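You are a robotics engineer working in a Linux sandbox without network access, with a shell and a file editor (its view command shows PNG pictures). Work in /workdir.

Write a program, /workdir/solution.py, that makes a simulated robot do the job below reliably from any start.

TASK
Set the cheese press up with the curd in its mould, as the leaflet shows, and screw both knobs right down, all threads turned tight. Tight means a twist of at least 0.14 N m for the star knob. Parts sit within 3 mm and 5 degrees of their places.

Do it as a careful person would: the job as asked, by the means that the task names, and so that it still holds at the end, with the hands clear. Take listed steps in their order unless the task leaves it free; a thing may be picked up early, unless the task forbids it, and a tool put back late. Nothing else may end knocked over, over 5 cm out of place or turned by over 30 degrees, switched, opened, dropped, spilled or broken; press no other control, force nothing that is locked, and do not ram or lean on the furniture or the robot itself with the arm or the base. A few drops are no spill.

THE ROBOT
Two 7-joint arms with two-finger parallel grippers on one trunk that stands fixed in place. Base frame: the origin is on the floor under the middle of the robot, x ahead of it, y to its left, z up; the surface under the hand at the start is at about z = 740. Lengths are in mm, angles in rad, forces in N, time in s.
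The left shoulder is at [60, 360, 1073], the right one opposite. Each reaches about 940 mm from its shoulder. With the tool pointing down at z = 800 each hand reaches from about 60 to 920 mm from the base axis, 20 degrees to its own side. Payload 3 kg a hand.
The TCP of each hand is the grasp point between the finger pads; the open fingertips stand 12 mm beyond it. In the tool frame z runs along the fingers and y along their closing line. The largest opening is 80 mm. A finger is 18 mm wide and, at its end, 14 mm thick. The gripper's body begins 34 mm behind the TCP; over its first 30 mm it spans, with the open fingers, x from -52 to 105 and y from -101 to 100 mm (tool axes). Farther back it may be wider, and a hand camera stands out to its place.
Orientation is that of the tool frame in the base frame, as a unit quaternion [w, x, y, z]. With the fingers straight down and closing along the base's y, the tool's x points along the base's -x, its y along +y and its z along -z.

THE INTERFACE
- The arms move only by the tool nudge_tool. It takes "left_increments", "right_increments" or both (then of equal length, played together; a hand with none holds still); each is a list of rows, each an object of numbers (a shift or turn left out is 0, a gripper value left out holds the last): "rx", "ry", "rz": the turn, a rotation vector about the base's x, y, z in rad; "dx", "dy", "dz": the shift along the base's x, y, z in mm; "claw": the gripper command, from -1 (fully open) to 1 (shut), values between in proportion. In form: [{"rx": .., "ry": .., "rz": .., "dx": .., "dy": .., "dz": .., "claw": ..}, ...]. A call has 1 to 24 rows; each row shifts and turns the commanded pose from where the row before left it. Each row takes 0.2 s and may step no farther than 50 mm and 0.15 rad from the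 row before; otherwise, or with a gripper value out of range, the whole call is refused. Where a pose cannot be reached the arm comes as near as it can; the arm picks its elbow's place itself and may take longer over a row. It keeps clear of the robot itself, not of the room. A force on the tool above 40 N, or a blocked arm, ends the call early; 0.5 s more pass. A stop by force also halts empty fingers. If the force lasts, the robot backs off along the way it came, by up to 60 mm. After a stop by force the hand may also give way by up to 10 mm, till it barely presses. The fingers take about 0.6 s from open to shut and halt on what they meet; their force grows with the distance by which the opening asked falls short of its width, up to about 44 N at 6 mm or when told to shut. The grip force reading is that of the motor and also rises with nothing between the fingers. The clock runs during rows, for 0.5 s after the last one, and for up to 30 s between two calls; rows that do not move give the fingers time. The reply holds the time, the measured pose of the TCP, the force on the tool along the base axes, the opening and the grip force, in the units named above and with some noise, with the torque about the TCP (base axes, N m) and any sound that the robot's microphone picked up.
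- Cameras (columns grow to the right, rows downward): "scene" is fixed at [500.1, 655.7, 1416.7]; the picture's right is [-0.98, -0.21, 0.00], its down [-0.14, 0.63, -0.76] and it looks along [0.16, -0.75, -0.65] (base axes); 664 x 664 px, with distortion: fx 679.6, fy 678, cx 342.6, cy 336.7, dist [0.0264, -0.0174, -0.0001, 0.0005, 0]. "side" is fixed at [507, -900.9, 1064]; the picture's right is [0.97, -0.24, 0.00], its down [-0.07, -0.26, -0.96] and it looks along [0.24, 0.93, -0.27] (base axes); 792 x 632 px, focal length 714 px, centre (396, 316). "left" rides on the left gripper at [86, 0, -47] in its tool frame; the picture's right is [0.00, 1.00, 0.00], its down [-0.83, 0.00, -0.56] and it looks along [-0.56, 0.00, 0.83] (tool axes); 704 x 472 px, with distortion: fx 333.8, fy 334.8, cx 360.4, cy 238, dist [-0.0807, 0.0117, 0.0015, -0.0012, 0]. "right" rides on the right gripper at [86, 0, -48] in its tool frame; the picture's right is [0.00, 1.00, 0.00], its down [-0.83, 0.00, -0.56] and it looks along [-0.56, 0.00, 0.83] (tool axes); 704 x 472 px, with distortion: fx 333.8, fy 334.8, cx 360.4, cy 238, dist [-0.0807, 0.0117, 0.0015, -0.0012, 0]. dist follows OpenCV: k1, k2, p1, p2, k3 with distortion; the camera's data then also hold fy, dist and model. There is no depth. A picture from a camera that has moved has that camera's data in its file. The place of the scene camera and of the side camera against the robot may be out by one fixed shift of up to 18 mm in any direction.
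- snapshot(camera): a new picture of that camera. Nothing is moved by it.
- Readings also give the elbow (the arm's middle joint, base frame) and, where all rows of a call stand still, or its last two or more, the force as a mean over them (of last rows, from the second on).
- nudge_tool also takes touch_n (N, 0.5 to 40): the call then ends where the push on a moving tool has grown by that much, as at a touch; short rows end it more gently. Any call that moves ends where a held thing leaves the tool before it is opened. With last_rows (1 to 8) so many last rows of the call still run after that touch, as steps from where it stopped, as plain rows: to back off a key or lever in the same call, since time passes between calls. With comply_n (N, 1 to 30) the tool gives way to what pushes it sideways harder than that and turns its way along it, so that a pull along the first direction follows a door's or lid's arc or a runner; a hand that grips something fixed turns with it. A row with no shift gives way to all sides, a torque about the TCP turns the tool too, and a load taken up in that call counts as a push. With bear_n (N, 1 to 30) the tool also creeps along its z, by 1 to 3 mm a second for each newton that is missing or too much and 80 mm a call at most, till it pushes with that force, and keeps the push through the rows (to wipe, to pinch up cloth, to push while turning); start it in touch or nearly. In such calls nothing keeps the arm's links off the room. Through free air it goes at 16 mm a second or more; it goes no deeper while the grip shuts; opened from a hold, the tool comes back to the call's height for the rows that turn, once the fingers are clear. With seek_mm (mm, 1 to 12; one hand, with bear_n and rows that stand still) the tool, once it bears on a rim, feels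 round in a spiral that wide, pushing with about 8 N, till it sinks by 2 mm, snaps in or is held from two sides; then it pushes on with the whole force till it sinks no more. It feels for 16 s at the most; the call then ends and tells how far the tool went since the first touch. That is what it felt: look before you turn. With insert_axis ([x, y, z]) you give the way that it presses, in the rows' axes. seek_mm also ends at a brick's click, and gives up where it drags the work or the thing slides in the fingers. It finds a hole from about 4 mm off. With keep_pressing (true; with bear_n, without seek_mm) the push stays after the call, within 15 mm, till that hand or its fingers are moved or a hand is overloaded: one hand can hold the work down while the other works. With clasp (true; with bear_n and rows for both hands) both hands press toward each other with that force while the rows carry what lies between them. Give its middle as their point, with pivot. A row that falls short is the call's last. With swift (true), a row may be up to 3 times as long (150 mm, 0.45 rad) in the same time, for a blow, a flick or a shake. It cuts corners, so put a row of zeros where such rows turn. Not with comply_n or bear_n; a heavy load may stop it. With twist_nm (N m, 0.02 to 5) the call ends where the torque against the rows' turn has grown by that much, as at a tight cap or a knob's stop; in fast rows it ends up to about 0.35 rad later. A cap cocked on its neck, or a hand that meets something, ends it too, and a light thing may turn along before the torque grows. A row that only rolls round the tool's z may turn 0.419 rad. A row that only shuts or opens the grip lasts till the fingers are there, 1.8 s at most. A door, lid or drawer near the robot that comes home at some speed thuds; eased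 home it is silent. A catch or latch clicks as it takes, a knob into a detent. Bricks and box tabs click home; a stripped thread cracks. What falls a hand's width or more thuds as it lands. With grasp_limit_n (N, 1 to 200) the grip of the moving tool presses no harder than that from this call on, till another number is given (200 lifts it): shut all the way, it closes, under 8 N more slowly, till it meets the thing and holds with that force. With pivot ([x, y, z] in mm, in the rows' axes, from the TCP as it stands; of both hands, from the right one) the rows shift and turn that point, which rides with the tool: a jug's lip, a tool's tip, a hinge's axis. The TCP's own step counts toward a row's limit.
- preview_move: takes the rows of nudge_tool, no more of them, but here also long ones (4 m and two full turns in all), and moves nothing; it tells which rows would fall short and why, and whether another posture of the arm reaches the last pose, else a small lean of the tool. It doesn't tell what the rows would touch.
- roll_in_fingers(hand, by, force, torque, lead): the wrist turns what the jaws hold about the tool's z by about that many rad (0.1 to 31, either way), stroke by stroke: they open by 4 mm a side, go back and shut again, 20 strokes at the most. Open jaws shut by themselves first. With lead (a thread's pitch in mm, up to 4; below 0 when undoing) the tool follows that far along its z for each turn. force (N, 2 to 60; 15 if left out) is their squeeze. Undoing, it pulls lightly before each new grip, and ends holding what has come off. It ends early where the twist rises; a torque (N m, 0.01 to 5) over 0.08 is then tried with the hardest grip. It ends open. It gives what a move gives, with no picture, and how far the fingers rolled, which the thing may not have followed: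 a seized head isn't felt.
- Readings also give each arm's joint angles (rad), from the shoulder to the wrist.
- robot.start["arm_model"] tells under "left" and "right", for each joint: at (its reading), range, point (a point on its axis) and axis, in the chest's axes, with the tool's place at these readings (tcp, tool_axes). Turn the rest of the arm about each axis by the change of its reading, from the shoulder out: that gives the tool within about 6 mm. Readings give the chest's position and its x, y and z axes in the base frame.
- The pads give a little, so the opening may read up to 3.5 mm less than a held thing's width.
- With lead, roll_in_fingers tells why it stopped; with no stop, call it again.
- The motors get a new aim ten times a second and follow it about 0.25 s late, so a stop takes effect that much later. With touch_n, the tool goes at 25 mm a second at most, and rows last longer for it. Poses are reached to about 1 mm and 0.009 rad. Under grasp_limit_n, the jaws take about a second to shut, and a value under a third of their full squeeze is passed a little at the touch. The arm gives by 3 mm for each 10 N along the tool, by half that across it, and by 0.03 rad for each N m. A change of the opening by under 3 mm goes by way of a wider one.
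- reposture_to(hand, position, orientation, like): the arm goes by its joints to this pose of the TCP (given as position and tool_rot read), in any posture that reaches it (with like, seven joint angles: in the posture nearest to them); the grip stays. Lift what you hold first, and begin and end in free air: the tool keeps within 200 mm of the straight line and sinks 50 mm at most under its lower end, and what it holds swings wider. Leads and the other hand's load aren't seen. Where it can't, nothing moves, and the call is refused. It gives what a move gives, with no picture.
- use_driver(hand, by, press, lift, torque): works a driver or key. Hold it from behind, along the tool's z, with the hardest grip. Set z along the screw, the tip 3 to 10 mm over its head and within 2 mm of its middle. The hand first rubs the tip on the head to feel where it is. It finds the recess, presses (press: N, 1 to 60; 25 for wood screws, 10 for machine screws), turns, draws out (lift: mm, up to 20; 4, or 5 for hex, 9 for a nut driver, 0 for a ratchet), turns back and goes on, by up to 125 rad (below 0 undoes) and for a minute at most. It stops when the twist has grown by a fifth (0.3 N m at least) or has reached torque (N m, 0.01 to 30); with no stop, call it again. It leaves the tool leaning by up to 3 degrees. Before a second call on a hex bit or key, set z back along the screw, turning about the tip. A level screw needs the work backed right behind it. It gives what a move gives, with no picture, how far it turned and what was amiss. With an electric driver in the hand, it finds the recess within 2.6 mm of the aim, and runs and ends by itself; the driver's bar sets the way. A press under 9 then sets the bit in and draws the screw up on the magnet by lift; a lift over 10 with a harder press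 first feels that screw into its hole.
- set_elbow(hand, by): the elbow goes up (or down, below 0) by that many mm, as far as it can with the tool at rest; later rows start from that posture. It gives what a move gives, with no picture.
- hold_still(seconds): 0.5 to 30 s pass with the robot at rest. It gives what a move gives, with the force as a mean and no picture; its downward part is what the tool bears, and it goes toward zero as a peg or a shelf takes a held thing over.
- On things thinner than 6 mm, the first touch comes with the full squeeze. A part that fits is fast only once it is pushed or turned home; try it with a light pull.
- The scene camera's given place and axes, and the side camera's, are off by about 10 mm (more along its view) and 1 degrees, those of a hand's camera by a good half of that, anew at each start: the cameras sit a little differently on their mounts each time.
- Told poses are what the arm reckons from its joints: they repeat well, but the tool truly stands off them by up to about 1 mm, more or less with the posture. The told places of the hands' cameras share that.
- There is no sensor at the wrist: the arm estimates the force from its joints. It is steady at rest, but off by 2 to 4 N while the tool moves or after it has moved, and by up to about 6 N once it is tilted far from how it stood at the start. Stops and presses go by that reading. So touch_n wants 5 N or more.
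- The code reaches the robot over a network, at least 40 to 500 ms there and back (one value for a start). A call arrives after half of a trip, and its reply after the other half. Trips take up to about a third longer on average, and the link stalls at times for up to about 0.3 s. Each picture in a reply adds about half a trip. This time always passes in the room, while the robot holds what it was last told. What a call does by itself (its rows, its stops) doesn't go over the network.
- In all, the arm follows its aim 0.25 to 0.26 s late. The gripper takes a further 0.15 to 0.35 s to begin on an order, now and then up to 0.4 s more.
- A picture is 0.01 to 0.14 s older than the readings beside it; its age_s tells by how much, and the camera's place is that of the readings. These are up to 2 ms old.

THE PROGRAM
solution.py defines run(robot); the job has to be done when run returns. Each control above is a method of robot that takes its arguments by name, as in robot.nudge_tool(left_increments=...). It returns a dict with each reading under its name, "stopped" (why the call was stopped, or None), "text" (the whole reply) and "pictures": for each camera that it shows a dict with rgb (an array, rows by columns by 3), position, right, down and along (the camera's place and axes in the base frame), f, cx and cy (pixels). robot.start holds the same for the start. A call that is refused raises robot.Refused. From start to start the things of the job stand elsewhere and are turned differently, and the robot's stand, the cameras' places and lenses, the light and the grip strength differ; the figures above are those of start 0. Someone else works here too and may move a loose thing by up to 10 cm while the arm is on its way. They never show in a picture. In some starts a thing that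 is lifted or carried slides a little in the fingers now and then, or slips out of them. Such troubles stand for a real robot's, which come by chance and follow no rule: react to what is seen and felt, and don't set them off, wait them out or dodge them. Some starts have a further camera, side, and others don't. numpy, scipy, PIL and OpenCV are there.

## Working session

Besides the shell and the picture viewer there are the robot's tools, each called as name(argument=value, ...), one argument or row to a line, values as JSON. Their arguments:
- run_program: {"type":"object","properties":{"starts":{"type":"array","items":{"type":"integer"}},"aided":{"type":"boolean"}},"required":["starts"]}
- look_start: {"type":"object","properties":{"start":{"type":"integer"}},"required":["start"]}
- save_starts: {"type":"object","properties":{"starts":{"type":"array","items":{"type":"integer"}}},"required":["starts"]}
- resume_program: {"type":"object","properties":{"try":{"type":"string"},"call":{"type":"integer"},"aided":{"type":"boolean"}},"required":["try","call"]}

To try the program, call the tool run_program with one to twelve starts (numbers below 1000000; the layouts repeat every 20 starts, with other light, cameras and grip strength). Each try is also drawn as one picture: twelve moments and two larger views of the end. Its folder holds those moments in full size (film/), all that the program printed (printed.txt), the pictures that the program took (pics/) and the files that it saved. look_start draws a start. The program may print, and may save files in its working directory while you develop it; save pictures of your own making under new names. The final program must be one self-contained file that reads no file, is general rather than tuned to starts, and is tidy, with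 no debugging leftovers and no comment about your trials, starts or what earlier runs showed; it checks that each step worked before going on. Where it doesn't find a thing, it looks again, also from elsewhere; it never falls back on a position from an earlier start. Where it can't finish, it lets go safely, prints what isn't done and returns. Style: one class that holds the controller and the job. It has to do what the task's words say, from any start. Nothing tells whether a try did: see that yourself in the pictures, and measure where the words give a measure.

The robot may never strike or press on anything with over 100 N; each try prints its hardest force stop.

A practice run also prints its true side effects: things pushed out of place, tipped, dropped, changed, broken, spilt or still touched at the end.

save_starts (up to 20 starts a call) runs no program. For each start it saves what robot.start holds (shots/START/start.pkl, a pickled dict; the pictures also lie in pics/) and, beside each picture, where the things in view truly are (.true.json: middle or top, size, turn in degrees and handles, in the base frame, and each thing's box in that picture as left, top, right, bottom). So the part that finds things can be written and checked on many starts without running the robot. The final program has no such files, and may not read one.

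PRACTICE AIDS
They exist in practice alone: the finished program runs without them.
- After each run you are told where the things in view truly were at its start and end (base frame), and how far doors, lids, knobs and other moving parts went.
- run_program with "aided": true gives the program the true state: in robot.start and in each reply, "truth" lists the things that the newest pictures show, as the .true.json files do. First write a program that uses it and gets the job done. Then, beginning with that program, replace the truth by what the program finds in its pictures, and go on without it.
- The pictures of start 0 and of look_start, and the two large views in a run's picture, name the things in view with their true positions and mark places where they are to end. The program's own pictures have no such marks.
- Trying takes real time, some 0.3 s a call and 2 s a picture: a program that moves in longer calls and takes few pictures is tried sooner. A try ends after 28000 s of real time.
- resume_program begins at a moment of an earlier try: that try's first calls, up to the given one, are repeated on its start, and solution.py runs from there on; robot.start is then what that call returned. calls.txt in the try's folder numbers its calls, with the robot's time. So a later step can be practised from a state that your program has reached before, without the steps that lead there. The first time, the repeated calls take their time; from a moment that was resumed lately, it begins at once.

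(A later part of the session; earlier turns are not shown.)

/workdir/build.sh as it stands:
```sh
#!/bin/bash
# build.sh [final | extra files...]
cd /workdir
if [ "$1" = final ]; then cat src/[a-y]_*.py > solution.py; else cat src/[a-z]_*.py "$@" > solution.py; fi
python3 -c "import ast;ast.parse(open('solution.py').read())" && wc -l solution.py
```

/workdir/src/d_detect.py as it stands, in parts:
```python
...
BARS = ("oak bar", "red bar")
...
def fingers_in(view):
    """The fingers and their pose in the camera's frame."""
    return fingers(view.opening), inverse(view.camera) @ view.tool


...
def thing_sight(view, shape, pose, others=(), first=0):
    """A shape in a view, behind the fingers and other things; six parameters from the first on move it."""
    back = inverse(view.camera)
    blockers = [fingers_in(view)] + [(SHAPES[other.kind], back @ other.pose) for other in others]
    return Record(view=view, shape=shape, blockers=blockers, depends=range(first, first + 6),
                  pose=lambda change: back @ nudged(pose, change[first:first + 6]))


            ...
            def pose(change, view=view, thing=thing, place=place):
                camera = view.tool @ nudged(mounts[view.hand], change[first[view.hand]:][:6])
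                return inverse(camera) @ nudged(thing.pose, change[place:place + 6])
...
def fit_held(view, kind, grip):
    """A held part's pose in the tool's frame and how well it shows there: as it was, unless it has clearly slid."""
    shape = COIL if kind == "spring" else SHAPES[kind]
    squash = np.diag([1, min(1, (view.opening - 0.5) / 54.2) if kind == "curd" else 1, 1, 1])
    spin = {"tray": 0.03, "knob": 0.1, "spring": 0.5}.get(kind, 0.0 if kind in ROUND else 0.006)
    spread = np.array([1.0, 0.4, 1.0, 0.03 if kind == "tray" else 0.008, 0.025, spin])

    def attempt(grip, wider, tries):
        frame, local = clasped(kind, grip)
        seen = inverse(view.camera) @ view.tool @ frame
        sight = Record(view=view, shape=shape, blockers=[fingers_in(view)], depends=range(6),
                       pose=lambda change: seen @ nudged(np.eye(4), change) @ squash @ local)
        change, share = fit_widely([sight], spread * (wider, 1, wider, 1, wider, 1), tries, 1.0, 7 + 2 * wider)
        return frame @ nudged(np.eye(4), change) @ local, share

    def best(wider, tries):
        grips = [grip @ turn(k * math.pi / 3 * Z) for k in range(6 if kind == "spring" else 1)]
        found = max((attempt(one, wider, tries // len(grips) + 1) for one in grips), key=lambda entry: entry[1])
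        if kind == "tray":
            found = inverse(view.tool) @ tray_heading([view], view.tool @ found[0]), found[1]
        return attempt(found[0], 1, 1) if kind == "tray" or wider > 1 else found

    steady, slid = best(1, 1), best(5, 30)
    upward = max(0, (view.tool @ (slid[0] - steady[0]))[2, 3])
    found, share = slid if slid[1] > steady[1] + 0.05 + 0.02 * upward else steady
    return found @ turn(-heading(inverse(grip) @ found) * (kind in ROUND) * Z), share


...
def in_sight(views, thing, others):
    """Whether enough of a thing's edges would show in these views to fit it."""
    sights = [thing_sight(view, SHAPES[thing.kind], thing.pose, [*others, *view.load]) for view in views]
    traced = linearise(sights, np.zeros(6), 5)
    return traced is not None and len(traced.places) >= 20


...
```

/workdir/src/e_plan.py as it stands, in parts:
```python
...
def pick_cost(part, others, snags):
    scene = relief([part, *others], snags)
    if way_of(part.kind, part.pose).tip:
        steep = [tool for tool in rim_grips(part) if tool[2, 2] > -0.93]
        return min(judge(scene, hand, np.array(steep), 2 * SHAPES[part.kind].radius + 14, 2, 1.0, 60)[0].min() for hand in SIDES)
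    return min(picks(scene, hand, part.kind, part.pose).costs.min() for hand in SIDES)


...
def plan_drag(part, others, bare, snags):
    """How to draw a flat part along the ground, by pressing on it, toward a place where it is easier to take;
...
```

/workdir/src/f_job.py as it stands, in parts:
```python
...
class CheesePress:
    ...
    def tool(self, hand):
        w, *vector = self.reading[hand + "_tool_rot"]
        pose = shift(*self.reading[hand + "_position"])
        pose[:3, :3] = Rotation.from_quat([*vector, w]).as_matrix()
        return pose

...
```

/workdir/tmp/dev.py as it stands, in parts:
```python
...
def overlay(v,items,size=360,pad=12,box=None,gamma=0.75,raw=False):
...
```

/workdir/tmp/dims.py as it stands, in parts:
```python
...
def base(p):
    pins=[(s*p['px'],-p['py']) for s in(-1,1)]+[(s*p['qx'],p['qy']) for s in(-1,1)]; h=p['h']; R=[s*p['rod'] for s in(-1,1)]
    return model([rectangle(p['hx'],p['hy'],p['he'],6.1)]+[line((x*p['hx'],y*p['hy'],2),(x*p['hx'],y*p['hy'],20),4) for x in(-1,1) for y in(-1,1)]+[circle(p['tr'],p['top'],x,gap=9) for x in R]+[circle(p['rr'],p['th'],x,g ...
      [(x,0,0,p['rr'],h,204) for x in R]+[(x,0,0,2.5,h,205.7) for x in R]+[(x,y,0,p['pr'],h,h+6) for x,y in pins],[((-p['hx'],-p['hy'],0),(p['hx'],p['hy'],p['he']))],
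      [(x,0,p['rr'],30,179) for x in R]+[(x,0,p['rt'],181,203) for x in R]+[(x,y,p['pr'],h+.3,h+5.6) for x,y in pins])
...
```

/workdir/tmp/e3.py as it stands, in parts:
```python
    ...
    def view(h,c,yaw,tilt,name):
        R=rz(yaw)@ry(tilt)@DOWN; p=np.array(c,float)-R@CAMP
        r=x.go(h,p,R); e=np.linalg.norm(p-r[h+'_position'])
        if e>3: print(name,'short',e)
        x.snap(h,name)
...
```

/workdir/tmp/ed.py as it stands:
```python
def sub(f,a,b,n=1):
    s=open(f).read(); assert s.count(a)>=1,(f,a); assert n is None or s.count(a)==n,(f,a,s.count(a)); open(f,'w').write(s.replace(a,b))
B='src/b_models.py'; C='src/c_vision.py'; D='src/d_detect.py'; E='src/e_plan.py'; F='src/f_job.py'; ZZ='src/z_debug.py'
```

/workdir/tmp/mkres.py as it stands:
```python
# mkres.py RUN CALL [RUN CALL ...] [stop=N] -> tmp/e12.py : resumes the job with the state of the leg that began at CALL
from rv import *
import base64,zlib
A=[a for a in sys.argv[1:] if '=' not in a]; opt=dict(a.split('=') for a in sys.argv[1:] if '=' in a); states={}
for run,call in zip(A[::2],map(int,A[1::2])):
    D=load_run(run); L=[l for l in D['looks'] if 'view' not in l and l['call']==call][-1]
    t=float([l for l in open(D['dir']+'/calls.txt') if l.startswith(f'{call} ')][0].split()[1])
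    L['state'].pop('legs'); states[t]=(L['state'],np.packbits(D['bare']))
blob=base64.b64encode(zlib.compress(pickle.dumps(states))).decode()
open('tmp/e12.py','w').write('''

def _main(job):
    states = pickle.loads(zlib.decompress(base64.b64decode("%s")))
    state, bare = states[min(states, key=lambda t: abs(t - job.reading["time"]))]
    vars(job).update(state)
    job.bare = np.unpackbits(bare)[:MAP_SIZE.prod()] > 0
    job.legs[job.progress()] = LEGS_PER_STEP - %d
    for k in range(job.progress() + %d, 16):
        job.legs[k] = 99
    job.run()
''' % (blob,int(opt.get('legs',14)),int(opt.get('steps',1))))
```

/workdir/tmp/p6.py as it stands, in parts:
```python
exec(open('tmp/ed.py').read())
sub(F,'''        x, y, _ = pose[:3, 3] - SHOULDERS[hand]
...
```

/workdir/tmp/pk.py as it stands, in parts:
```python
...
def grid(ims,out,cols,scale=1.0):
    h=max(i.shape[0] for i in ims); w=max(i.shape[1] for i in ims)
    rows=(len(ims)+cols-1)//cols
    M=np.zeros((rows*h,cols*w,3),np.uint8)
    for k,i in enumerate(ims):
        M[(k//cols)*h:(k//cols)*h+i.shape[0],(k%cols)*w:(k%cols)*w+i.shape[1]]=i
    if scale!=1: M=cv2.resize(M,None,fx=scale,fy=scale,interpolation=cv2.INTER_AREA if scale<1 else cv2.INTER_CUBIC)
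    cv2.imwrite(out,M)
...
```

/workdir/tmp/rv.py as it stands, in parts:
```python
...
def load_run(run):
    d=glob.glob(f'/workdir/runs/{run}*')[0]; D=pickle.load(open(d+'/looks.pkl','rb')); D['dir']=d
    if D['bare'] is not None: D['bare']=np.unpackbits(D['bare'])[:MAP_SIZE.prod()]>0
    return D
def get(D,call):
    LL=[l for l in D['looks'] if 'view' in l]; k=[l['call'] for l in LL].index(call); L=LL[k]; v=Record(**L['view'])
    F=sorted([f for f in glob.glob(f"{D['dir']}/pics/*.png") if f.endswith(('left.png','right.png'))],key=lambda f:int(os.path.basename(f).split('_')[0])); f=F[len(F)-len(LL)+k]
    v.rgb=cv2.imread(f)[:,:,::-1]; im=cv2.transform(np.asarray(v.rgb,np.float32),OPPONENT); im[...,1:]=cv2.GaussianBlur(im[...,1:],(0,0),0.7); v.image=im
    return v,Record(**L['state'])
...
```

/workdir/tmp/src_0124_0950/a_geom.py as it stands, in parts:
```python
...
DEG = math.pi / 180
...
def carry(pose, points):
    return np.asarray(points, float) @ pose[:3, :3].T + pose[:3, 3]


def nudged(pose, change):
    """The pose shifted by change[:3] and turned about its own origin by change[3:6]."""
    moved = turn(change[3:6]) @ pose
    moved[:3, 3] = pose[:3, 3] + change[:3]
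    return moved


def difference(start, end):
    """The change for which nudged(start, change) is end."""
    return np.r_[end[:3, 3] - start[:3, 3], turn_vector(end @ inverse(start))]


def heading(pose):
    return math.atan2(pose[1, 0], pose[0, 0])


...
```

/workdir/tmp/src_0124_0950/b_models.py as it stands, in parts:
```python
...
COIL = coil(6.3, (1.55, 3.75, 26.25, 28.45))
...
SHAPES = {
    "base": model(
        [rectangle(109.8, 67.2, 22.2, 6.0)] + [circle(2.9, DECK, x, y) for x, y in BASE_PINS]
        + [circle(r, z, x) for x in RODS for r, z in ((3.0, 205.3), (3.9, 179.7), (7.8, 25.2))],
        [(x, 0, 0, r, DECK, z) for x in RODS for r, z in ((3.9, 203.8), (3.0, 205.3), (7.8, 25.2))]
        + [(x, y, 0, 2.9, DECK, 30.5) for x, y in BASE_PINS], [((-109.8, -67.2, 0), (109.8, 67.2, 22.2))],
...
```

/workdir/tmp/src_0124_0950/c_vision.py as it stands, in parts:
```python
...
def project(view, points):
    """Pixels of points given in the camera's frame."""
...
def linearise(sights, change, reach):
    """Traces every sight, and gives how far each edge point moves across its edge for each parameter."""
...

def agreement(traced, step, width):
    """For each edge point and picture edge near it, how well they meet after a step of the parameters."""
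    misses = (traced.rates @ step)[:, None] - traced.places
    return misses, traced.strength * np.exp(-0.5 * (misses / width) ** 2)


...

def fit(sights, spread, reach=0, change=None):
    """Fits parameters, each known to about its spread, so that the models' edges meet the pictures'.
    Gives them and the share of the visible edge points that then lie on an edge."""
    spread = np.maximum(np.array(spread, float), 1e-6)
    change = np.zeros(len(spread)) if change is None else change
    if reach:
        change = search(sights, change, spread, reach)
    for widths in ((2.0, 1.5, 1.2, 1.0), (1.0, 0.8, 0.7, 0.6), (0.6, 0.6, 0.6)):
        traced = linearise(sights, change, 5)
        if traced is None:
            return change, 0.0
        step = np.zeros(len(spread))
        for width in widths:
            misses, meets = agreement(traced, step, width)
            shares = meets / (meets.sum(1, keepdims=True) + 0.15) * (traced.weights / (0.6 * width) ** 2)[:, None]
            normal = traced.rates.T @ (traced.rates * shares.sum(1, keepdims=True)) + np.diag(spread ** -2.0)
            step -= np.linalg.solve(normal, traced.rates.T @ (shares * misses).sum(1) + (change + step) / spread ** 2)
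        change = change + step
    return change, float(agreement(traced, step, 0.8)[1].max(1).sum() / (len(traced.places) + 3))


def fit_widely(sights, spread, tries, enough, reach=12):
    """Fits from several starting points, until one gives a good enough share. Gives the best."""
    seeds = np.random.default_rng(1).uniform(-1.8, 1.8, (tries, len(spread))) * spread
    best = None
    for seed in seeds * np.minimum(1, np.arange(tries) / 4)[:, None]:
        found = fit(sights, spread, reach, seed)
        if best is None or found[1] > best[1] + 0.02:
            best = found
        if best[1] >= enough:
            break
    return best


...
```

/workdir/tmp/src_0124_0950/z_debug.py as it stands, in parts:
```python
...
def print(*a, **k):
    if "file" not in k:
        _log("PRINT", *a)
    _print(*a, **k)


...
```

```bash
cd /workdir && export OMP_NUM_THREADS=1 && cat > tmp/drag3.py <<'E'
from rv import *
import time
D=load_run('027_start154')
legs=[l for l in D['looks'] if 'view' not in l]
for l in legs:
    S=Record(**l['state'])
    cols=[t for t in S.things if t.kind=='collar' and t.pose[0,3]>860]
    if cols and l['call'] in (553,) or cols and l['call']<300 and not S.held:
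        part=cols[0]; others=[t for t in S.things if t is not part]; t0=time.time()
        p=plan_drag(part,others,D['bare'],S.snags)
        print(l['call'],part.pose[:3,3],S.base.pose[:3,3],heading(S.base.pose)/DEG,len(S.fitted),pick_cost(part,others,()),p and (p.hand,round(p.cost,1),p.path[-1][:2,3],math.asin(np.linalg.norm(p.tool[:2,2]))/DEG),time.time()-t0,flush=True)
E
python3 tmp/drag3.py
```

```text
37 [876.948  59.153 739.996] [767.579 158.424 740.647] -92.70685061106396 0 inf None 5.365764379501343
63 [876.948  59.153 739.996] [767.579 158.424 740.647] -92.70685061106396 0 inf None 5.163556337356567
77 [876.948  59.153 739.996] [712.132 166.68  740.915] -125.96856055331047 0 inf None 4.586560010910034
91 [876.948  59.153 739.996] [774.42  148.209 741.59 ] -150.16903206256754 0 inf None 4.751591682434082
114 [876.948  59.153 739.996] [766.958 165.969 740.798] -164.0358404300906 0 inf None 5.2792510986328125
127 [876.948  59.153 739.996] [735.546 205.266 740.978] 168.07802422459048 0 6.95154985975101 None 0.2806568145751953
175 [873.157  20.217 740.605] [735.546 205.266 740.978] 168.07802422459048 0 inf None 6.666714906692505
207 [873.157  20.217 740.605] [735.944 205.474 741.154] 168.1093831513491 1 inf None 6.64507794380188
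238 [873.157  20.217 740.605] [735.946 205.272 741.178] 167.99708204539064 2 inf None 6.592441558837891
268 [873.157  20.217 740.605] [735.83  205.399 741.189] 167.95371618396453 3 inf None 6.424859046936035
553 [873.157  20.217 740.605] [735.791 205.194 740.712] 168.03426651762607 9 inf ('left', np.float64(8.1), array([-40.,   0.]), 41.99999999999999) 3.864198684692383
```

```bash
cd /workdir && export OMP_NUM_THREADS=1 && python3 tmp/mkres.py 027_start154 553 legs=14 steps=2 && ./build.sh tmp/e12.py
```

```text
2320 solution.py
```

resume_program(
  try="027_start154",
  call=553,
)

```text
start 154: the program ran to its end; ended at 1211 s after 138 calls; force stops 0; side effects: none; picture: runs/028_start154/film.png
truly, at the start (base frame, mm): cheese press base middle [767.0, 158.0, 843.0], turned -93.0 degrees; whey tray middle [835.0, 508.0, 757.0], turned 87.0 degrees; cheese mould middle [809.0, 339.0, 780.0], turned -68.0 degrees; fresh curd middle [649.0, 522.0, 772.0], turned -85.0 degrees; cheese follower middle [584.0, 234.0, 754.0], turned -33.0 degrees; pusher block middle [615.0, 142.0, 757.0], turned 122.0 degrees; oak pressure bar middle [887.0, -175.0, 756.0], turned 81.0 degrees; red cross bar middle [563.0, 8.0, 746.0], turned -74.0 degrees; press spring middle [819.0, -118.0, 763.0], turned 167.0 degrees; brass collar middle [877.0, 59.0, 744.0], turned -143.0 degrees; press spring middle [656.0, -29.0, 763.0], turned 19.0 degrees; brass collar middle [665.0, -274.0, 744.0], turned 125.0 degrees; star knob middle [622.0, -130.0, 757.0], turned 2.0 degrees; star knob middle [794.0, -190.0, 757.0], turned -158.0 degrees; press spring board middle [750.0, -115.0, 750.0], turned -90.0 degrees; cheese mould board middle [730.0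, 447.0, 744.0], turned -85.0 degrees
truly, at the end (base frame, mm): cheese press base middle [735.0, 205.0, 843.0], turned 168.0 degrees; whey tray middle [737.0, 215.0, 773.0], turned 168.0 degrees; cheese mould middle [735.0, 205.0, 800.0], turned -110.0 degrees; fresh curd middle [734.0, 205.0, 792.0], turned -147.0 degrees; cheese follower middle [734.0, 204.0, 830.0], turned -75.0 degrees; pusher block middle [734.0, 205.0, 841.0], turned 152.0 degrees; oak pressure bar middle [735.0, 204.0, 868.0], turned 168.0 degrees; red cross bar middle [736.0, 205.0, 913.0], turned -11.0 degrees; press spring middle [657.0, 222.0, 892.0], turned 26.0 degrees; brass collar middle [814.0, 189.0, 923.0], turned -172.0 degrees; press spring middle [813.0, 189.0, 892.0], turned -156.0 degrees; brass collar middle [657.0, 222.0, 923.0], turned -27.0 degrees; star knob middle [622.0, -130.0, 757.0], turned 2.0 degrees; star knob middle [794.0, -190.0, 757.0], turned -158.0 degrees; orange t-shirt middle [671.0, 711.0, 751.0], its own corners (two of the hem, then the upper outer ends) [[790.0, 735.0, 753.0], [788.0, 669.0, 749.0], [702.0, 641.0, 749.0], [703.0, 784.0, 751.0]], the middle of its top edge [796.0, 714.0, 748.0], 27% lying open; cheese mould board middle [730.0, 447.0, 744.0], turned -85.0 degrees
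Not done: fit the knob, fit the knob, screw a knob down, screw a knob down
```

```bash
cd /workdir && grep -E "==|PRINT|plan_|search|settle|drag|!" runs/028_start154/log.txt | cut -c1-150 | head -50; grep -A62 '^\[369\] ==' runs/027_start149/log.txt | cut -c1-140 | head -5; grep -n -E "==|PRINT" runs/027_start149/log.txt | sed -n '14,30p' | cut -c1-120
```

```text
[0] == ('collar', -80.0) held=False t=960.5 cpu=1
[0]   search collar
[17]     settle collar n4 [873.1  20.2 739.7] h0.0 t0.1 0.75 0.23
[17]     settle collar n4 [ 663.4 -256.9  750.9] h-0.2 t5.9 0.59 0.12
[17]     settle collar n4 [ 653.7 -269.7  750.4] h5.1 t89.9 0.48 0.12
[17]     settle collar n4 [ 663.4 -257.4  750.7] h-86.7 t90.0 0.44 0.21
[17]     settle collar n4 [ 661.6 -249.1  760.7] h101.8 t90.0 0.56 0.19
[17]     settle collar n4 [866.8  24.8 751.9] h-86.7 t90.0 0.46 0.25
[17]     settle collar n4 [866.7  24.6 751.8] h-87.8 t90.0 0.49 0.25
[17]     settle collar n4 [ 617.6 -124.5  758.1] h169.6 t90.0 0.50 0.08
[17]     settle collar n4 [ 788.5 -175.5  773.9] h155.6 t90.0 0.50 0.02
[25]     settle collar n2 [873.1  20.2 740.7] h0.0 t0.1 0.78 0.24
[25]     settle collar n2 [873.1  20.2 740.7] h0.0 t0.0 0.78 0.24
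[25]     settle collar n2 [ 668.2 -261.5  746.4] h-0.0 t0.1 0.77 0.03
[25]     settle collar n2 [865.4  27.3 752.2] h137.0 t90.1 0.40 0.31
[25]     settle collar n2 [859.8  21.7 756.5] h-0.1 t90.0 0.43 0.30
[25]     settle collar n2 [ 662.6 -244.4  751.4] h-17.5 t90.0 0.50 0.03
[25]     settle collar n2 [ 629.  -121.3  758.5] h152.1 t90.0 0.54 0.00
[25]     settle collar n2 [ 607.8 -146.5  750.1] h150.7 t90.0 0.41 0.02
[25]     settle collar n2 [866.8   1.4 752.1] h-97.8 t90.0 0.37 0.04
[25]     settle collar n2 [ 672.3 -249.   755.8] h75.1 t90.0 0.43 0.02
[25]     settle collar n2 [ 668.5 -259.7  750.6] h-104.4 t90.0 0.46 0.02
[25] == ('collar', -80.0) held=False t=997.9 cpu=11
[25]     plan_move collar left cost inf lean -24 open 42 spot None
[25]     plan_drag left [-40.   0.]
[25]   drag
[32]     settle collar n1 [873.2  19.9 740.3] h0.0 t0.1 0.69 0.13
[35]     settle collar n2 [873.2  19.9 740.2] h0.0 t0.0 0.71 0.11
[37]   ! nudge_tool stopped in row 8 (left hand): the force on the tool changed by as much as was asked; the commanded pose now lies on the row's line
[39] == ('collar', -80.0) held=False t=1031.4 cpu=14
[39]     plan_move collar right cost 17.0 lean 42 open 42 spot [570. -80. 740.] h0.0 t0.0
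[49]     settle collar n1 [834.6  19.1 739.6] h0.0 t0.0 0.80 0.27
[52]     settle collar n2 [834.7  19.1 739.6] h0.0 t0.1 0.81 0.26
[57] == ('collar', -80.0) held=True t=1068.0 cpu=17
[67] == ('collar', -80.0) held=False t=1089.1 cpu=18
[67]     plan_move collar left cost 0.2 lean 6 open 42 spot None
[76]     settle collar n1 [570.5 -81.1 740.3] h-169.7 t0.0 0.82 0.22
[79]     settle collar n2 [570.4 -81.1 740.6] h-169.7 t0.1 0.81 0.22
[84] == ('collar', -80.0) held=True t=1118.9 cpu=19
[100] == ('collar', 80.0) held=False t=1142.7 cpu=21
[100]     plan_move collar right cost 1.9 lean 18 open 42 spot None
[109]     settle collar n1 [ 665.4 -274.3  739.9] h0.0 t0.0 0.82 0.27
[112]     settle collar n2 [ 665.5 -274.5  739.7] h0.0 t0.0 0.81 0.24
[117] == ('collar', 80.0) held=True t=1171.3 cpu=22
[138] PRINT Not done: fit the knob, fit the knob, screw a knob down, screw a knob down
172:[218] PRINT Setback: the left arm was stopped: stopped in row 20 (left hand): the held thing left the tool; the comm
173:[218] == ('pusher', 0) held=True t=382.2 cpu=70
175:[220] PRINT Setback: the pusher is not where it was
176:[220] == ('pusher', 0) held=False t=384.5 cpu=70
223:[249] == ('pusher', 0) held=False t=432.3 cpu=83
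234:[263] == ('pusher', 0) held=False t=479.9 cpu=100
245:[276] == ('pusher', 0) held=False t=517.6 cpu=121
248:[283] PRINT Setback: the left hand did not get through: stopped in row 5 (left hand): the arm was blocked (forearm o
249:[283] == ('pusher', 0) held=False t=547.3 cpu=132
258:[299] == ('pusher', 0) held=True t=581.0 cpu=143
262:[309] == ('pusher', 0) held=False t=598.3 cpu=144
310:[335] == ('pusher', 0) held=False t=637.7 cpu=155
318:[349] == ('pusher', 0) held=True t=659.0 cpu=156
331:[364] == ('oak bar', 0) held=False t=681.6 cpu=159
339:[382] == ('oak bar', 0) held=True t=712.1 cpu=160
377:[424] PRINT Setback: the oak bar does not go in
378:[424] == ('oak bar', 0) held=True t=760.5 cpu=165
```

```bash
cd /workdir && export OMP_NUM_THREADS=1; sed -n '331,378p' runs/027_start149/log.txt | cut -c1-190; python3 tmp/rv.py 027_start149 382 387 391 394
```

```text
[364] == ('oak bar', 0) held=False t=681.6 cpu=159
[364]     plan_move oak bar right cost 5.9 lean 6 open 70 spot None
[374]     settle oak bar n1 [ 831.1 -206.9  748.2] h-89.7 t0.2 0.87 0.47
[374]     fit_standing oak bar n1 0.87 [ 0. -0.  0.][-0.  0.  0.]
[377]     settle oak bar n2 [ 831.  -206.8  748. ] h-89.7 t0.3 0.81 0.40
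[377]     fit_standing oak bar n1 0.77 [-0.  0. -0.][ 0. -0.  0.]
[379]     shut w 39.6 g 40.7
[382]     fit_held oak bar 0.78 [10.12 -0.14  1.02][ 0.   0.4 -0.1]
[382] == ('oak bar', 0) held=True t=712.1 cpu=160
[383]   insert
[387]     fit_held oak bar 0.86 [-0.42  0.04 -0.12][ 0.  -0.2 -0.1]
[387]     fit_standing base n1 0.75 [ 0.53  1.05 -0.17][0.  0.1 0.1]
[387]     fit_rod_tops 0.71 [ 0.24 -0.05  0.04][ 0.  0. -0.]
[387]     fit_rod_tops 0.70 [ 0.62  0.86 -0.17][-0.   0.  -0.1]
[391]     fit_held oak bar 0.84 [0.35 0.02 0.1 ][-0.   0.1  0. ]
[391]     fit_standing base n2 0.83 [-0.41 -0.13 -0.48][0.  0.1 0. ]
[391]     fit_rod_tops 0.75 [ 0.26 -0.07 -0.07][-0.  0. -0.]
[391]     fit_rod_tops 0.75 [-0.15 -0.19 -0.54][-0.  0.  0.]
[394]     fit_held oak bar 0.80 [-0.51 -0.01  1.86][-0. -0.  0.]
[394]     fit_standing base n3 0.83 [-0.26  0.07  0.05][0.  0.1 0. ]
[394]     fit_rod_tops 0.75 [ 0.26 -0.07 -0.06][-0.  0. -0.]
[394]     fit_rod_tops 0.75 [ 0.   -0.   -0.01][-0.  0. -0.]
[396]   ! nudge_tool stopped in row 5 (right hand): the force on the tool changed by as much as was asked; the commanded pose now lies on the row's line, as far along as the tool got [] [574
[399]     fit_held oak bar 0.81 [ 0.   -0.01 -0.06][0.  0.2 0. ]
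[399]     fit_rod_tops 0.00 [0. 0. 0.][0. 0. 0.]
[399]     fit_rod_tops 0.00 [0. 0. 0.][0. 0. 0.]
[401]   ! nudge_tool stopped in row 5 (right hand): the force on the tool changed by as much as was asked; the commanded pose now lies on the row's line, as far along as the tool got [] [575
[404]     fit_held oak bar 0.81 [0.01 0.01 0.  ][-0.  0. -0.]
[404]     fit_rod_tops 0.00 [0. 0. 0.][ 0.  0. -0.]
[404]     fit_rod_tops 0.00 [0. 0. 0.][ 0.  0. -0.]
[406]   ! nudge_tool stopped in row 6 (right hand): the force on the tool changed by as much as was asked; the commanded pose now lies on the row's line, as far along as the tool got [] [574
[409]     fit_held oak bar 0.81 [0.   0.01 0.02][-0.  0. -0.]
[409]     fit_rod_tops 0.00 [0. 0. 0.][0. 0. 0.]
[409]     fit_rod_tops 0.00 [0. 0. 0.][0. 0. 0.]
[411]   ! nudge_tool stopped in row 6 (right hand): the force on the tool changed by as much as was asked; the commanded pose now lies on the row's line, as far along as the tool got [] [576
[414]     fit_held oak bar 0.82 [ 0.01  0.   -0.01][-0.  0. -0.]
[414]     fit_rod_tops 0.00 [0. 0. 0.][ 0.  0. -0.]
[414]     fit_rod_tops 0.00 [0. 0. 0.][ 0.  0. -0.]
[416]   ! nudge_tool stopped in row 6 (right hand): the force on the tool changed by as much as was asked; the commanded pose now lies on the row's line, as far along as the tool got [] [573
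[419]     fit_held oak bar 0.80 [ 0.01 -0.02 -0.01][0. 0. 0.]
[419]     fit_rod_tops 0.00 [0. 0. 0.][ 0.  0. -0.]
[419]     fit_rod_tops 0.00 [0. 0. 0.][ 0.  0. -0.]
[421]   ! nudge_tool stopped in row 5 (right hand): the force on the tool changed by as much as was asked; the commanded pose now lies on the row's line, as far along as the tool got [] [576
[424]     fit_held oak bar 0.82 [ 0.01  0.01 -0.02][-0.   0.1 -0. ]
[424]     fit_rod_tops 0.00 [0. 0. 0.][ 0.  0. -0.]
[424]     fit_rod_tops 0.00 [0. 0. 0.][ 0.  0. -0.]
[424] PRINT Setback: the oak bar does not go in
[424] == ('oak bar', 0) held=True t=760.5 cpu=165
```

View /workdir/tmp/m1.png

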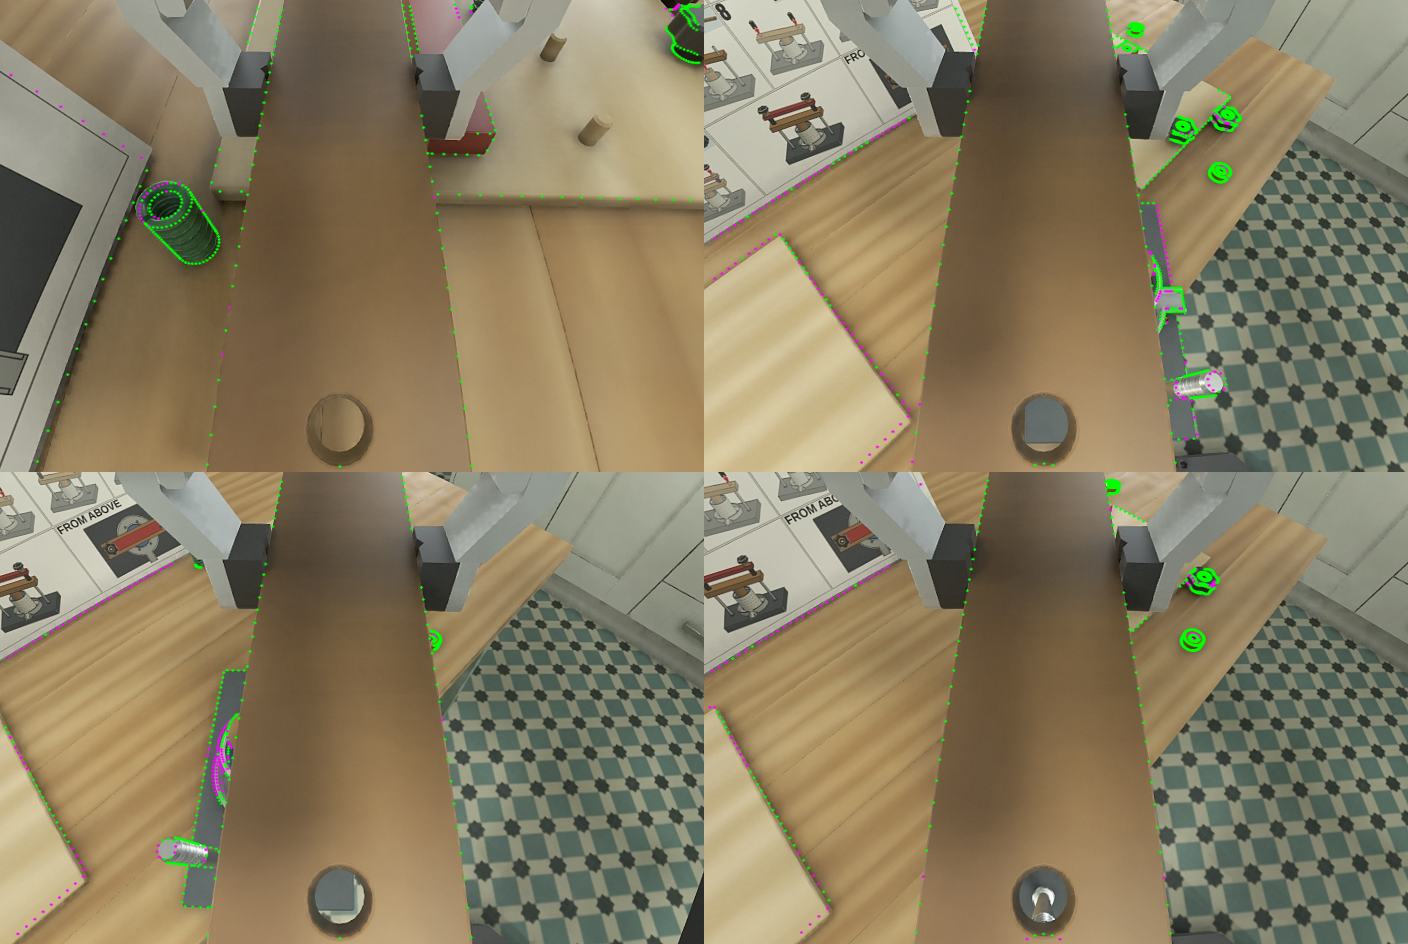

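```bash
cd /workdir && export OMP_NUM_THREADS=1 && python3 - <<'E'
exec(open('tmp/ed.py').read())
sub(C,'''def fit(sights, spread, reach=0, change=None):
    """Fits parameters, each known to about its spread, so that the models' edges meet the pictures'.
    Gives them and the share of the visible edge points that then lie on an edge."""''','''def fit(sights, spread, reach=0, change=None, expected=0):
    """Fits parameters, each known to about its spread, so that the models' edges meet the pictures'.
    Gives them and the share of the visible edge points, at least the expected number, that then lie on an edge."""''')
sub(C,".max(1).sum() / (len(traced.places) + 3))",".max(1).sum() / (max(len(traced.places), expected) + 3))")
sub(C,"def fit_widely(sights, spread, tries, enough, reach=12):","def fit_widely(sights, spread, tries, enough, reach=12, expected=0):")
sub(C,"found = fit(sights, spread, reach, seed)","found = fit(sights, spread, reach, seed, expected)")
sub(C,'''def agreement(traced, step, width):''','''def visible_points(sights):
    traced = linearise(sights, np.zeros(6), 5)
    return 0 if traced is None else len(traced.places)


def agreement(traced, step, width):''')
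sub(D,'''    sights = [thing_sight(view, SHAPES[thing.kind], thing.pose, [*others, *view.load]) for view in views]
    traced = linearise(sights, np.zeros(6), 5)
    return traced is not None and len(traced.places) >= 20
''','''    return visible_points([thing_sight(view, SHAPES[thing.kind], thing.pose, [*others, *view.load]) for view in views]) >= 20
''')
sub(D,'''    spread = np.array([1.0, 0.4, 1.0, 0.03 if kind == "tray" else 0.008, 0.025, spin])
''','''    spread = np.array([1.0, 0.4, 1.0, 0.03 if kind == "tray" else 0.008, 0.025, spin])
    # A bar must not seem to fit better for having its faint hole out of the picture.
    expected = visible_points([thing_sight(view, shape, view.tool @ grip)]) if kind in BARS else 0
''')
sub(D,"tries, 1.0, 7 + 2 * wider)","tries, 1.0, 7 + 2 * wider, expected)")
E
cat > tmp/fh.py <<'E'
from rv import *
import re
for run in sys.argv[1:]:
    D=load_run(run); old={}
    for l in open(D['dir']+'/log.txt'):
        m=re.match(r'\[(\d+)\]\s+fit_held (oak bar|red bar) (.*)',l)
        if m: old[int(m.group(1))]=(m.group(2),m.group(3))
    L=D['looks']; grip=None; last=None
    for i,l in enumerate(L):
        if 'view' not in l or l['call'] not in old: continue
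        v,S=get(D,l['call']); kind=old[l['call']][0]
        d=np.array([float(x) for x in re.findall(r'-?\d+\.\d*',old[l['call']][1])]); ch=np.r_[d[1:4],d[4:7]*DEG]
        before=nudged(S.held.grip,-ch) if d[0]>0.35 else S.held.grip
        key=S.held.taken.tobytes()
        if key!=last: grip=before; last=key; first=grip
        new,share=fit_held(v,kind,grip)
        if share>0.35: grip=new
        a,b=difference(first,S.held.grip),difference(first,grip)
        if np.abs(a-b)[:3].max()>0.8 or np.abs(b[:3]).max()>2: print(run,l['call'],kind,'old',d[0],a[[0,2]].round(1),round(a[4]/DEG,1),'new',round(share,2),b[[0,2]].round(1),round(b[4]/DEG,1),flush=True)
E
(python3 tmp/fh.py $(ls runs | grep ^026) > tmp/fh26.txt 2>&1 &); python3 tmp/fh.py $(ls runs | grep ^027) > tmp/fh27.txt 2>&1; sleep 10; cat tmp/fh27.txt tmp/fh26.txt | cut -c1-120 | awk '{k=$1 $3; if (c[k]++<4) print}'
```

```text
027_start142 317 oak bar old 0.75 [1.1 3.2] 3.1 new 0.72 [1.1 3.2] 3.1
027_start142 321 oak bar old 0.74 [1.1 3.3] 3.2 new 0.73 [1.1 3.3] 3.2
027_start142 324 oak bar old 0.71 [1.1 3.4] 3.2 new 0.71 [1.1 3.4] 3.2
027_start142 409 red bar old 0.85 [-6.  24.6] 0.2 new 0.85 [-6.  24.8] 0.4
027_start144 432 red bar old 0.8 [10.1  1.6] 0.1 new 0.75 [0.1 0.6] 0.2
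027_start149 382 oak bar old 0.78 [10.1  1. ] 0.4 new 0.69 [0.4 0.1] 0.5
027_start149 387 oak bar old 0.86 [9.7 0.9] 0.2 new 0.73 [-0.2 -0.1] 0.3
027_start149 391 oak bar old 0.84 [10.  1.] 0.3 new 0.78 [-0.1 -0.1] 0.4
027_start149 394 oak bar old 0.8 [9.5 2.9] 0.3 new 0.71 [-0.3  1.9] 0.3
027_start153 464 red bar old 0.84 [-0.8  3.7] -2.4 new 0.83 [-0.8  3.7] -2.4
027_start153 468 red bar old 0.84 [-0.8  3.9] -2.2 new 0.84 [-0.8  3.9] -2.2
027_start153 471 red bar old 0.83 [-0.8  3.7] -1.9 new 0.77 [-0.8  3.7] -1.9
027_start157 462 oak bar old 0.73 [-2.2  3.5] -4.0 new 0.74 [-2.2  3.5] -4.0
027_start157 466 oak bar old 0.78 [-2.1  3.4] -3.8 new 0.78 [-2.1  3.4] -3.8
027_start157 469 oak bar old 0.58 [-2.2  3.5] -4.0 new 0.54 [-2.2  3.5] -4.1
```

```bash
cd /workdir && export OMP_NUM_THREADS=1 && cat tmp/fh26.txt | cut -c1-120 | awk '{k=$1 $3; if (c[k]++<2) print}'; grep -n "does not go in" runs/027_start153/log.txt; n=$(grep -n "does not go in" runs/027_start153/log.txt | head -1 | cut -d: -f1); sed -n "$((n-48)),$((n+8))p" runs/027_start153/log.txt | sed 's/the force on the tool changed.*got//' | cut -c1-150
```

```text
286:[326] PRINT Setback: the spring does not go in
327:[364] PRINT Setback: the spring does not go in
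[270]     plan_move spring left cost 7.3 lean 42 open 35.6 spot None
[276]   short left [-0.26  0.98  2.04][0.3 0.1 0.3] goal [808.56 102.22 842.56] stretch [663.98] roll [1.33] q [0.213, 0.967, 0.03, 1.269, 0.929, 0.82
[280]     settle spring n1 [809.  100.5 741.4] h0.0 t0.1 0.78 0.28
[280]     fit_standing spring n1 0.78 [-0. -0.  0.][-0. -0.  0.]
[283]     settle spring n2 [809.1 100.6 741.9] h0.0 t0.1 0.75 0.25
[283]     fit_standing spring n1 0.70 [0. 0. 0.][-0.  0. -0.]
[285]     shut w 15.0 g 30.9
[288]     fit_held spring 0.57 [-6.36  0.13 -2.8 ][  0.2 -12.3  -0.4]
[288] == ('spring', -80.0) held=True t=568.9 cpu=86
[289]   insert
[293]     fit_held spring 0.56 [ 1.29 -0.05 -1.16][ 0.  -0.9  0. ]
[293]     fit_standing base n1 0.77 [ 0.37 -0.13  0.73][-0.1 -0.   0. ]
[293]     fit_rod_tops 0.44 [0.12 0.37 0.06][-0.  0.  0.]
[293]     fit_rod_tops 0.46 [0.29 0.35 0.23][-0.  0.  0.]
[296]     fit_held spring 0.54 [ 0.25  0.41 -0.39][-0.5 -0.4 -0.7]
[296]     fit_standing base n2 0.76 [ 0.25 -0.47  0.69][-0.1  0.  -0. ]
[296]     fit_rod_tops 0.53 [ 0.15  0.23 -0.61][-0.  0.  0.]
[296]     fit_rod_tops 0.54 [ 0.4  -0.23 -0.44][-0.  0. -0.]
[298]   ! nudge_tool stopped in row 4 (left hand):  [] [833.5, 6.2, 975.7] F [2.3, 0.4, 2.0] w 15.0
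[301]     fit_held spring 0.55 [-0.78  0.51 -0.24][-0.7 -1.2 -0.9]
[301]     fit_standing base n1 0.76 [-0.2  -0.21  0.65][-0. -0.  0.]
[301]     fit_rod_tops 0.47 [0.03 0.07 0.01][-0.  0.  0.]
[301]     fit_rod_tops 0.47 [-0.19 -0.12  0.03][-0.  0. -0.]
[303]   ! nudge_tool stopped in row 4 (left hand):  [] [834.1, 5.9, 975.9] F [1.2, 0.8, 0.9] w 15.0
[306]     fit_held spring 0.54 [ 0.54 -1.06  0.46][1.3 1.4 1.8]
[306]     fit_standing base n1 0.78 [ 0.1  -0.01  0.2 ][-0.   0.  -0.1]
[306]     fit_rod_tops 0.53 [ 0.06 -0.04  0.01][-0. -0. -0.]
[306]     fit_rod_tops 0.54 [ 0.11 -0.17  0.1 ][-0. -0. -0.]
[308]   ! nudge_tool stopped in row 5 (left hand):  [] [833.9, 4.9, 976.0] F [1.8, 0.3, 1.7] w 15.0
[311]     fit_held spring 0.58 [-0.99  0.9   0.41][-0.9 -0.3 -1.3]
[311]     fit_standing base n1 0.74 [-0.23  0.05  0.35][-0.  0. -0.]
[311]     fit_rod_tops 0.51 [ 0.18 -0.19  0.25][-0.  0. -0.]
[311]     fit_rod_tops 0.49 [ 0.13 -0.14  0.51][-0.  0. -0.]
[313]   ! nudge_tool stopped in row 6 (left hand):  [] [833.6, 7.5, 975.8] F [0.7, 1.1, 1.7] w 15.0
[316]     fit_held spring 0.52 [ 0.77 -0.85  0.47][0.9 1.6 1.3]
[316]     fit_standing base n1 0.77 [-0.24  0.13 -0.42][-0. -0. -0.]
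[316]     fit_rod_tops 0.56 [ 0.17  0.3  -0.53][-0.  0.  0.]
[316]     fit_rod_tops 0.58 [-0.01  0.54 -0.41][-0.  0.  0.]
[318]   ! nudge_tool stopped in row 6 (left hand):  [] [835.4, 3.6, 975.8] F [2.0, 0.5, 1.9] w 15.0
[321]     fit_held spring 0.53 [-0.11  0.32 -0.08][-0.5 -0.1 -0.6]
[321]     fit_standing base n1 0.77 [-0.16 -0.32  0.37][ 0.   0.  -0.1]
[321]     fit_rod_tops 0.44 [0.08 0.33 0.13][-0. -0.  0.]
[321]     fit_rod_tops 0.42 [0.16 0.   0.23][-0. -0. -0.]
[323]   ! nudge_tool stopped in row 7 (left hand):  [] [832.7, 9.4, 975.0] F [2.7, 0.7, 1.0] w 15.0
[326]     fit_held spring 0.51 [ 0.19 -0.2   0.36][0.3 1.  0.4]
[326]     fit_standing base n1 0.75 [-0.1  -0.18 -0.44][0. 0. 0.]
[326]     fit_rod_tops 0.59 [0.15 0.14 0.1 ][0. 0. 0.]
[326]     fit_rod_tops 0.59 [ 0.06 -0.02  0.1 ][ 0.  0. -0.]
[326] PRINT Setback: the spring does not go in
[326] == ('spring', -80.0) held=True t=626.9 cpu=96
[327]   insert
[331]     fit_held spring 0.51 [-0.08 -0.01  0.22][-0. -0. -0.]
[331]     fit_standing base n1 0.79 [ 0.21 -0.48 -0.19][-0. -0.  0.]
[331]     fit_rod_tops 0.50 [ 0.08  0.45 -0.01][-0.  0.  0.]
[331]     fit_rod_tops 0.48 [ 0.33 -0.07 -0.12][ 0.  0. -0.]
[334]     fit_held spring 0.49 [-0.17 -0.06 -0.03][ 0.1 -0.1  0.2]
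[334]     fit_standing base n2 0.78 [-0.16 -0.32 -0.07][ 0. -0. -0.]
```

```bash
cd /workdir && export OMP_NUM_THREADS=1 && cat > tmp/sp.py <<'E'
from rv import *
D=load_run(sys.argv[1]); ims=[]
for c in map(int,sys.argv[2:]):
    v,S=get(D,c); back=inverse(v.camera); p=back@v.tool@S.held.grip
    px=project(v,carry(p,15*Z))
    ims+= [overlay(v,[(COIL,p,[fingers_in(v)])],size=460,box=(px[0],px[1],150),raw=True),overlay(v,[(COIL,p,[fingers_in(v)])],size=460,box=(px[0],px[1],150))]
grid(ims,'tmp/m1.png',2,1.0)
E
python3 tmp/sp.py 027_start153 288 301; sed -n '328,360p' runs/027_start153/log.txt | grep -E "==|fit_held|settle|let go" | cut -c1-140
```

```text
[364] == ('spring', -80.0) held=True t=683.0 cpu=106
[371]     fit_held spring 0.59 [ 0.59 -0.37 -0.23][0.4 0.1 0.5]
[372]     let go [ 174.6 -207.5    2.7] h67.2 t0.1 F [-0.2, -1.8, 0.0]
[374] == ('spring', -80.0) held=False t=707.7 cpu=108
[380]     settle spring n1 [563.9 200.7 741. ] h-110.0 t0.1 0.73 0.41
[380] == ('spring', -80.0) held=False t=715.2 cpu=108
[386]     settle spring n1 [563.8 200.5 741.4] h-110.0 t0.1 0.78 0.42
[389]     settle spring n2 [563.6 200.6 741.7] h-110.0 t0.1 0.77 0.41
[394]     fit_held spring 0.61 [-0.64 -0.13  0.49][ 0.1 -1.   0.1]
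[394] == ('spring', -80.0) held=True t=735.0 cpu=111
[401]     fit_held spring 0.64 [ 0.64  0.12 -0.07][-0.1  1.1 -0.1]
[404]     fit_held spring 0.65 [ 0.2   0.06 -0.01][-0.2  0.2 -0.1]
[407]     let go [-79.7  -0.  147.5] h-100.0 t0.3 F [0.7, 0.6, 0.6]
[411] == ('spring', 80.0) held=False t=770.3 cpu=113
```

View /workdir/tmp/m1.png

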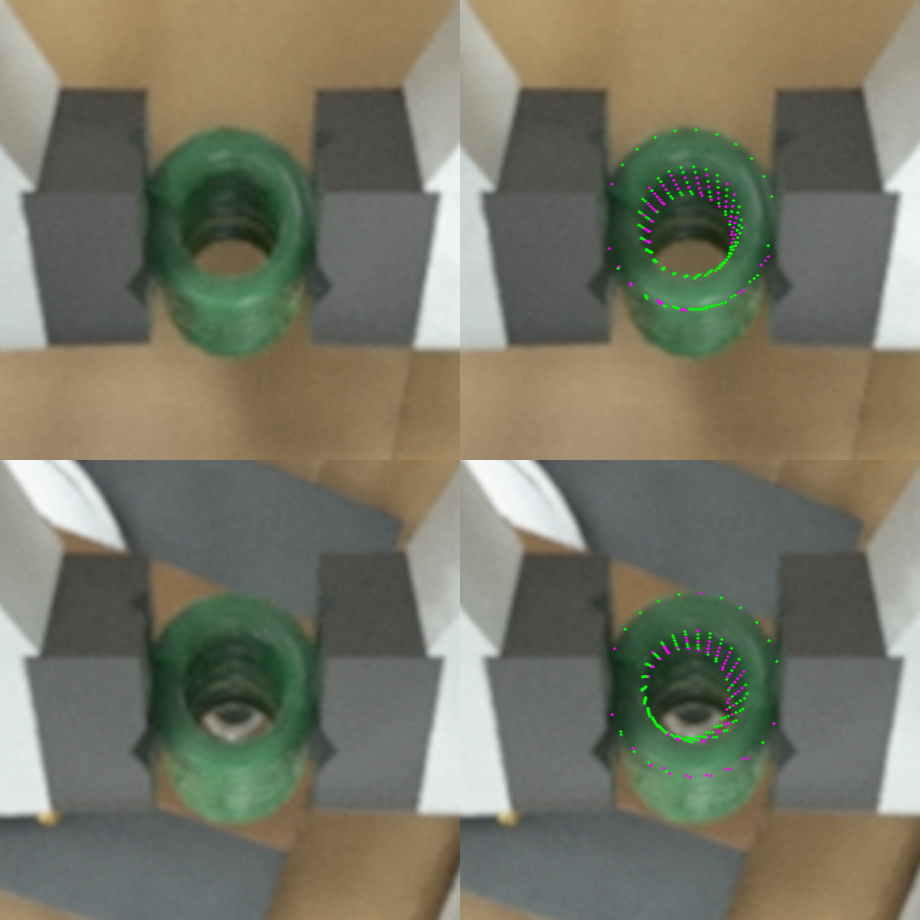

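```bash
cd /workdir && export OMP_NUM_THREADS=1 && python3 - <<'E'
exec(open('tmp/ed.py').read())
sub(D,'''    # A bar must not seem to fit better for having its faint hole out of the picture.
    expected = visible_points([thing_sight(view, shape, view.tool @ grip)]) if kind in BARS else 0
''','''    # A pose must not seem to fit better for hiding the faint edges.
    expected = visible_points([thing_sight(view, shape, view.tool @ grip)])
''')
s=open('tmp/fh.py').read()
s=s.replace("(oak bar|red bar) (.*)","([a-z ]+) (\\d.*)").replace("if np.abs(a-b)[:3].max()>0.8 or np.abs(b[:3]).max()>2:","if np.abs(a-b)[:3].max()>1.2 or abs(a-b)[4]>0.04 or share<d[0]-0.12:")
s=s.replace("        v,S=get(D,l['call']);","        if old[l['call']][0] in BARS: continue\n        v,S=get(D,l['call']);")
open('tmp/fh.py','w').write(s)
E
(timeout 560 python3 tmp/fh.py $(ls runs | grep ^026) > tmp/fh26.txt 2>&1 &); timeout 560 python3 tmp/fh.py $(ls runs | grep ^027) > tmp/fh27.txt 2>&1; sleep 10; cat tmp/fh27.txt tmp/fh26.txt | cut -c1-120 | awk '{k=$1 $3; if (c[k]++<4) print}'
```

```text
027_start153 288 spring old 0.57 [-6.4 -2.8] -12.3 new 0.51 [-0.3  0.5] 0.5
027_start153 293 spring old 0.56 [-5.1 -4. ] -13.2 new 0.53 [-0.6  1.1] 1.3
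027_start153 296 spring old 0.54 [-4.8 -4.3] -13.6 new 0.52 [-1.   1.3] 1.3
027_start153 301 spring old 0.55 [-5.6 -4.6] -14.8 new 0.53 [-0.6  0.8] 1.0
```

```bash
cd /workdir && pgrep -fa fh.py; cat tmp/fh26.txt | head; cp -r src tmp/src_0124_1110 && ./build.sh
```

```text
2314 solution.py
```

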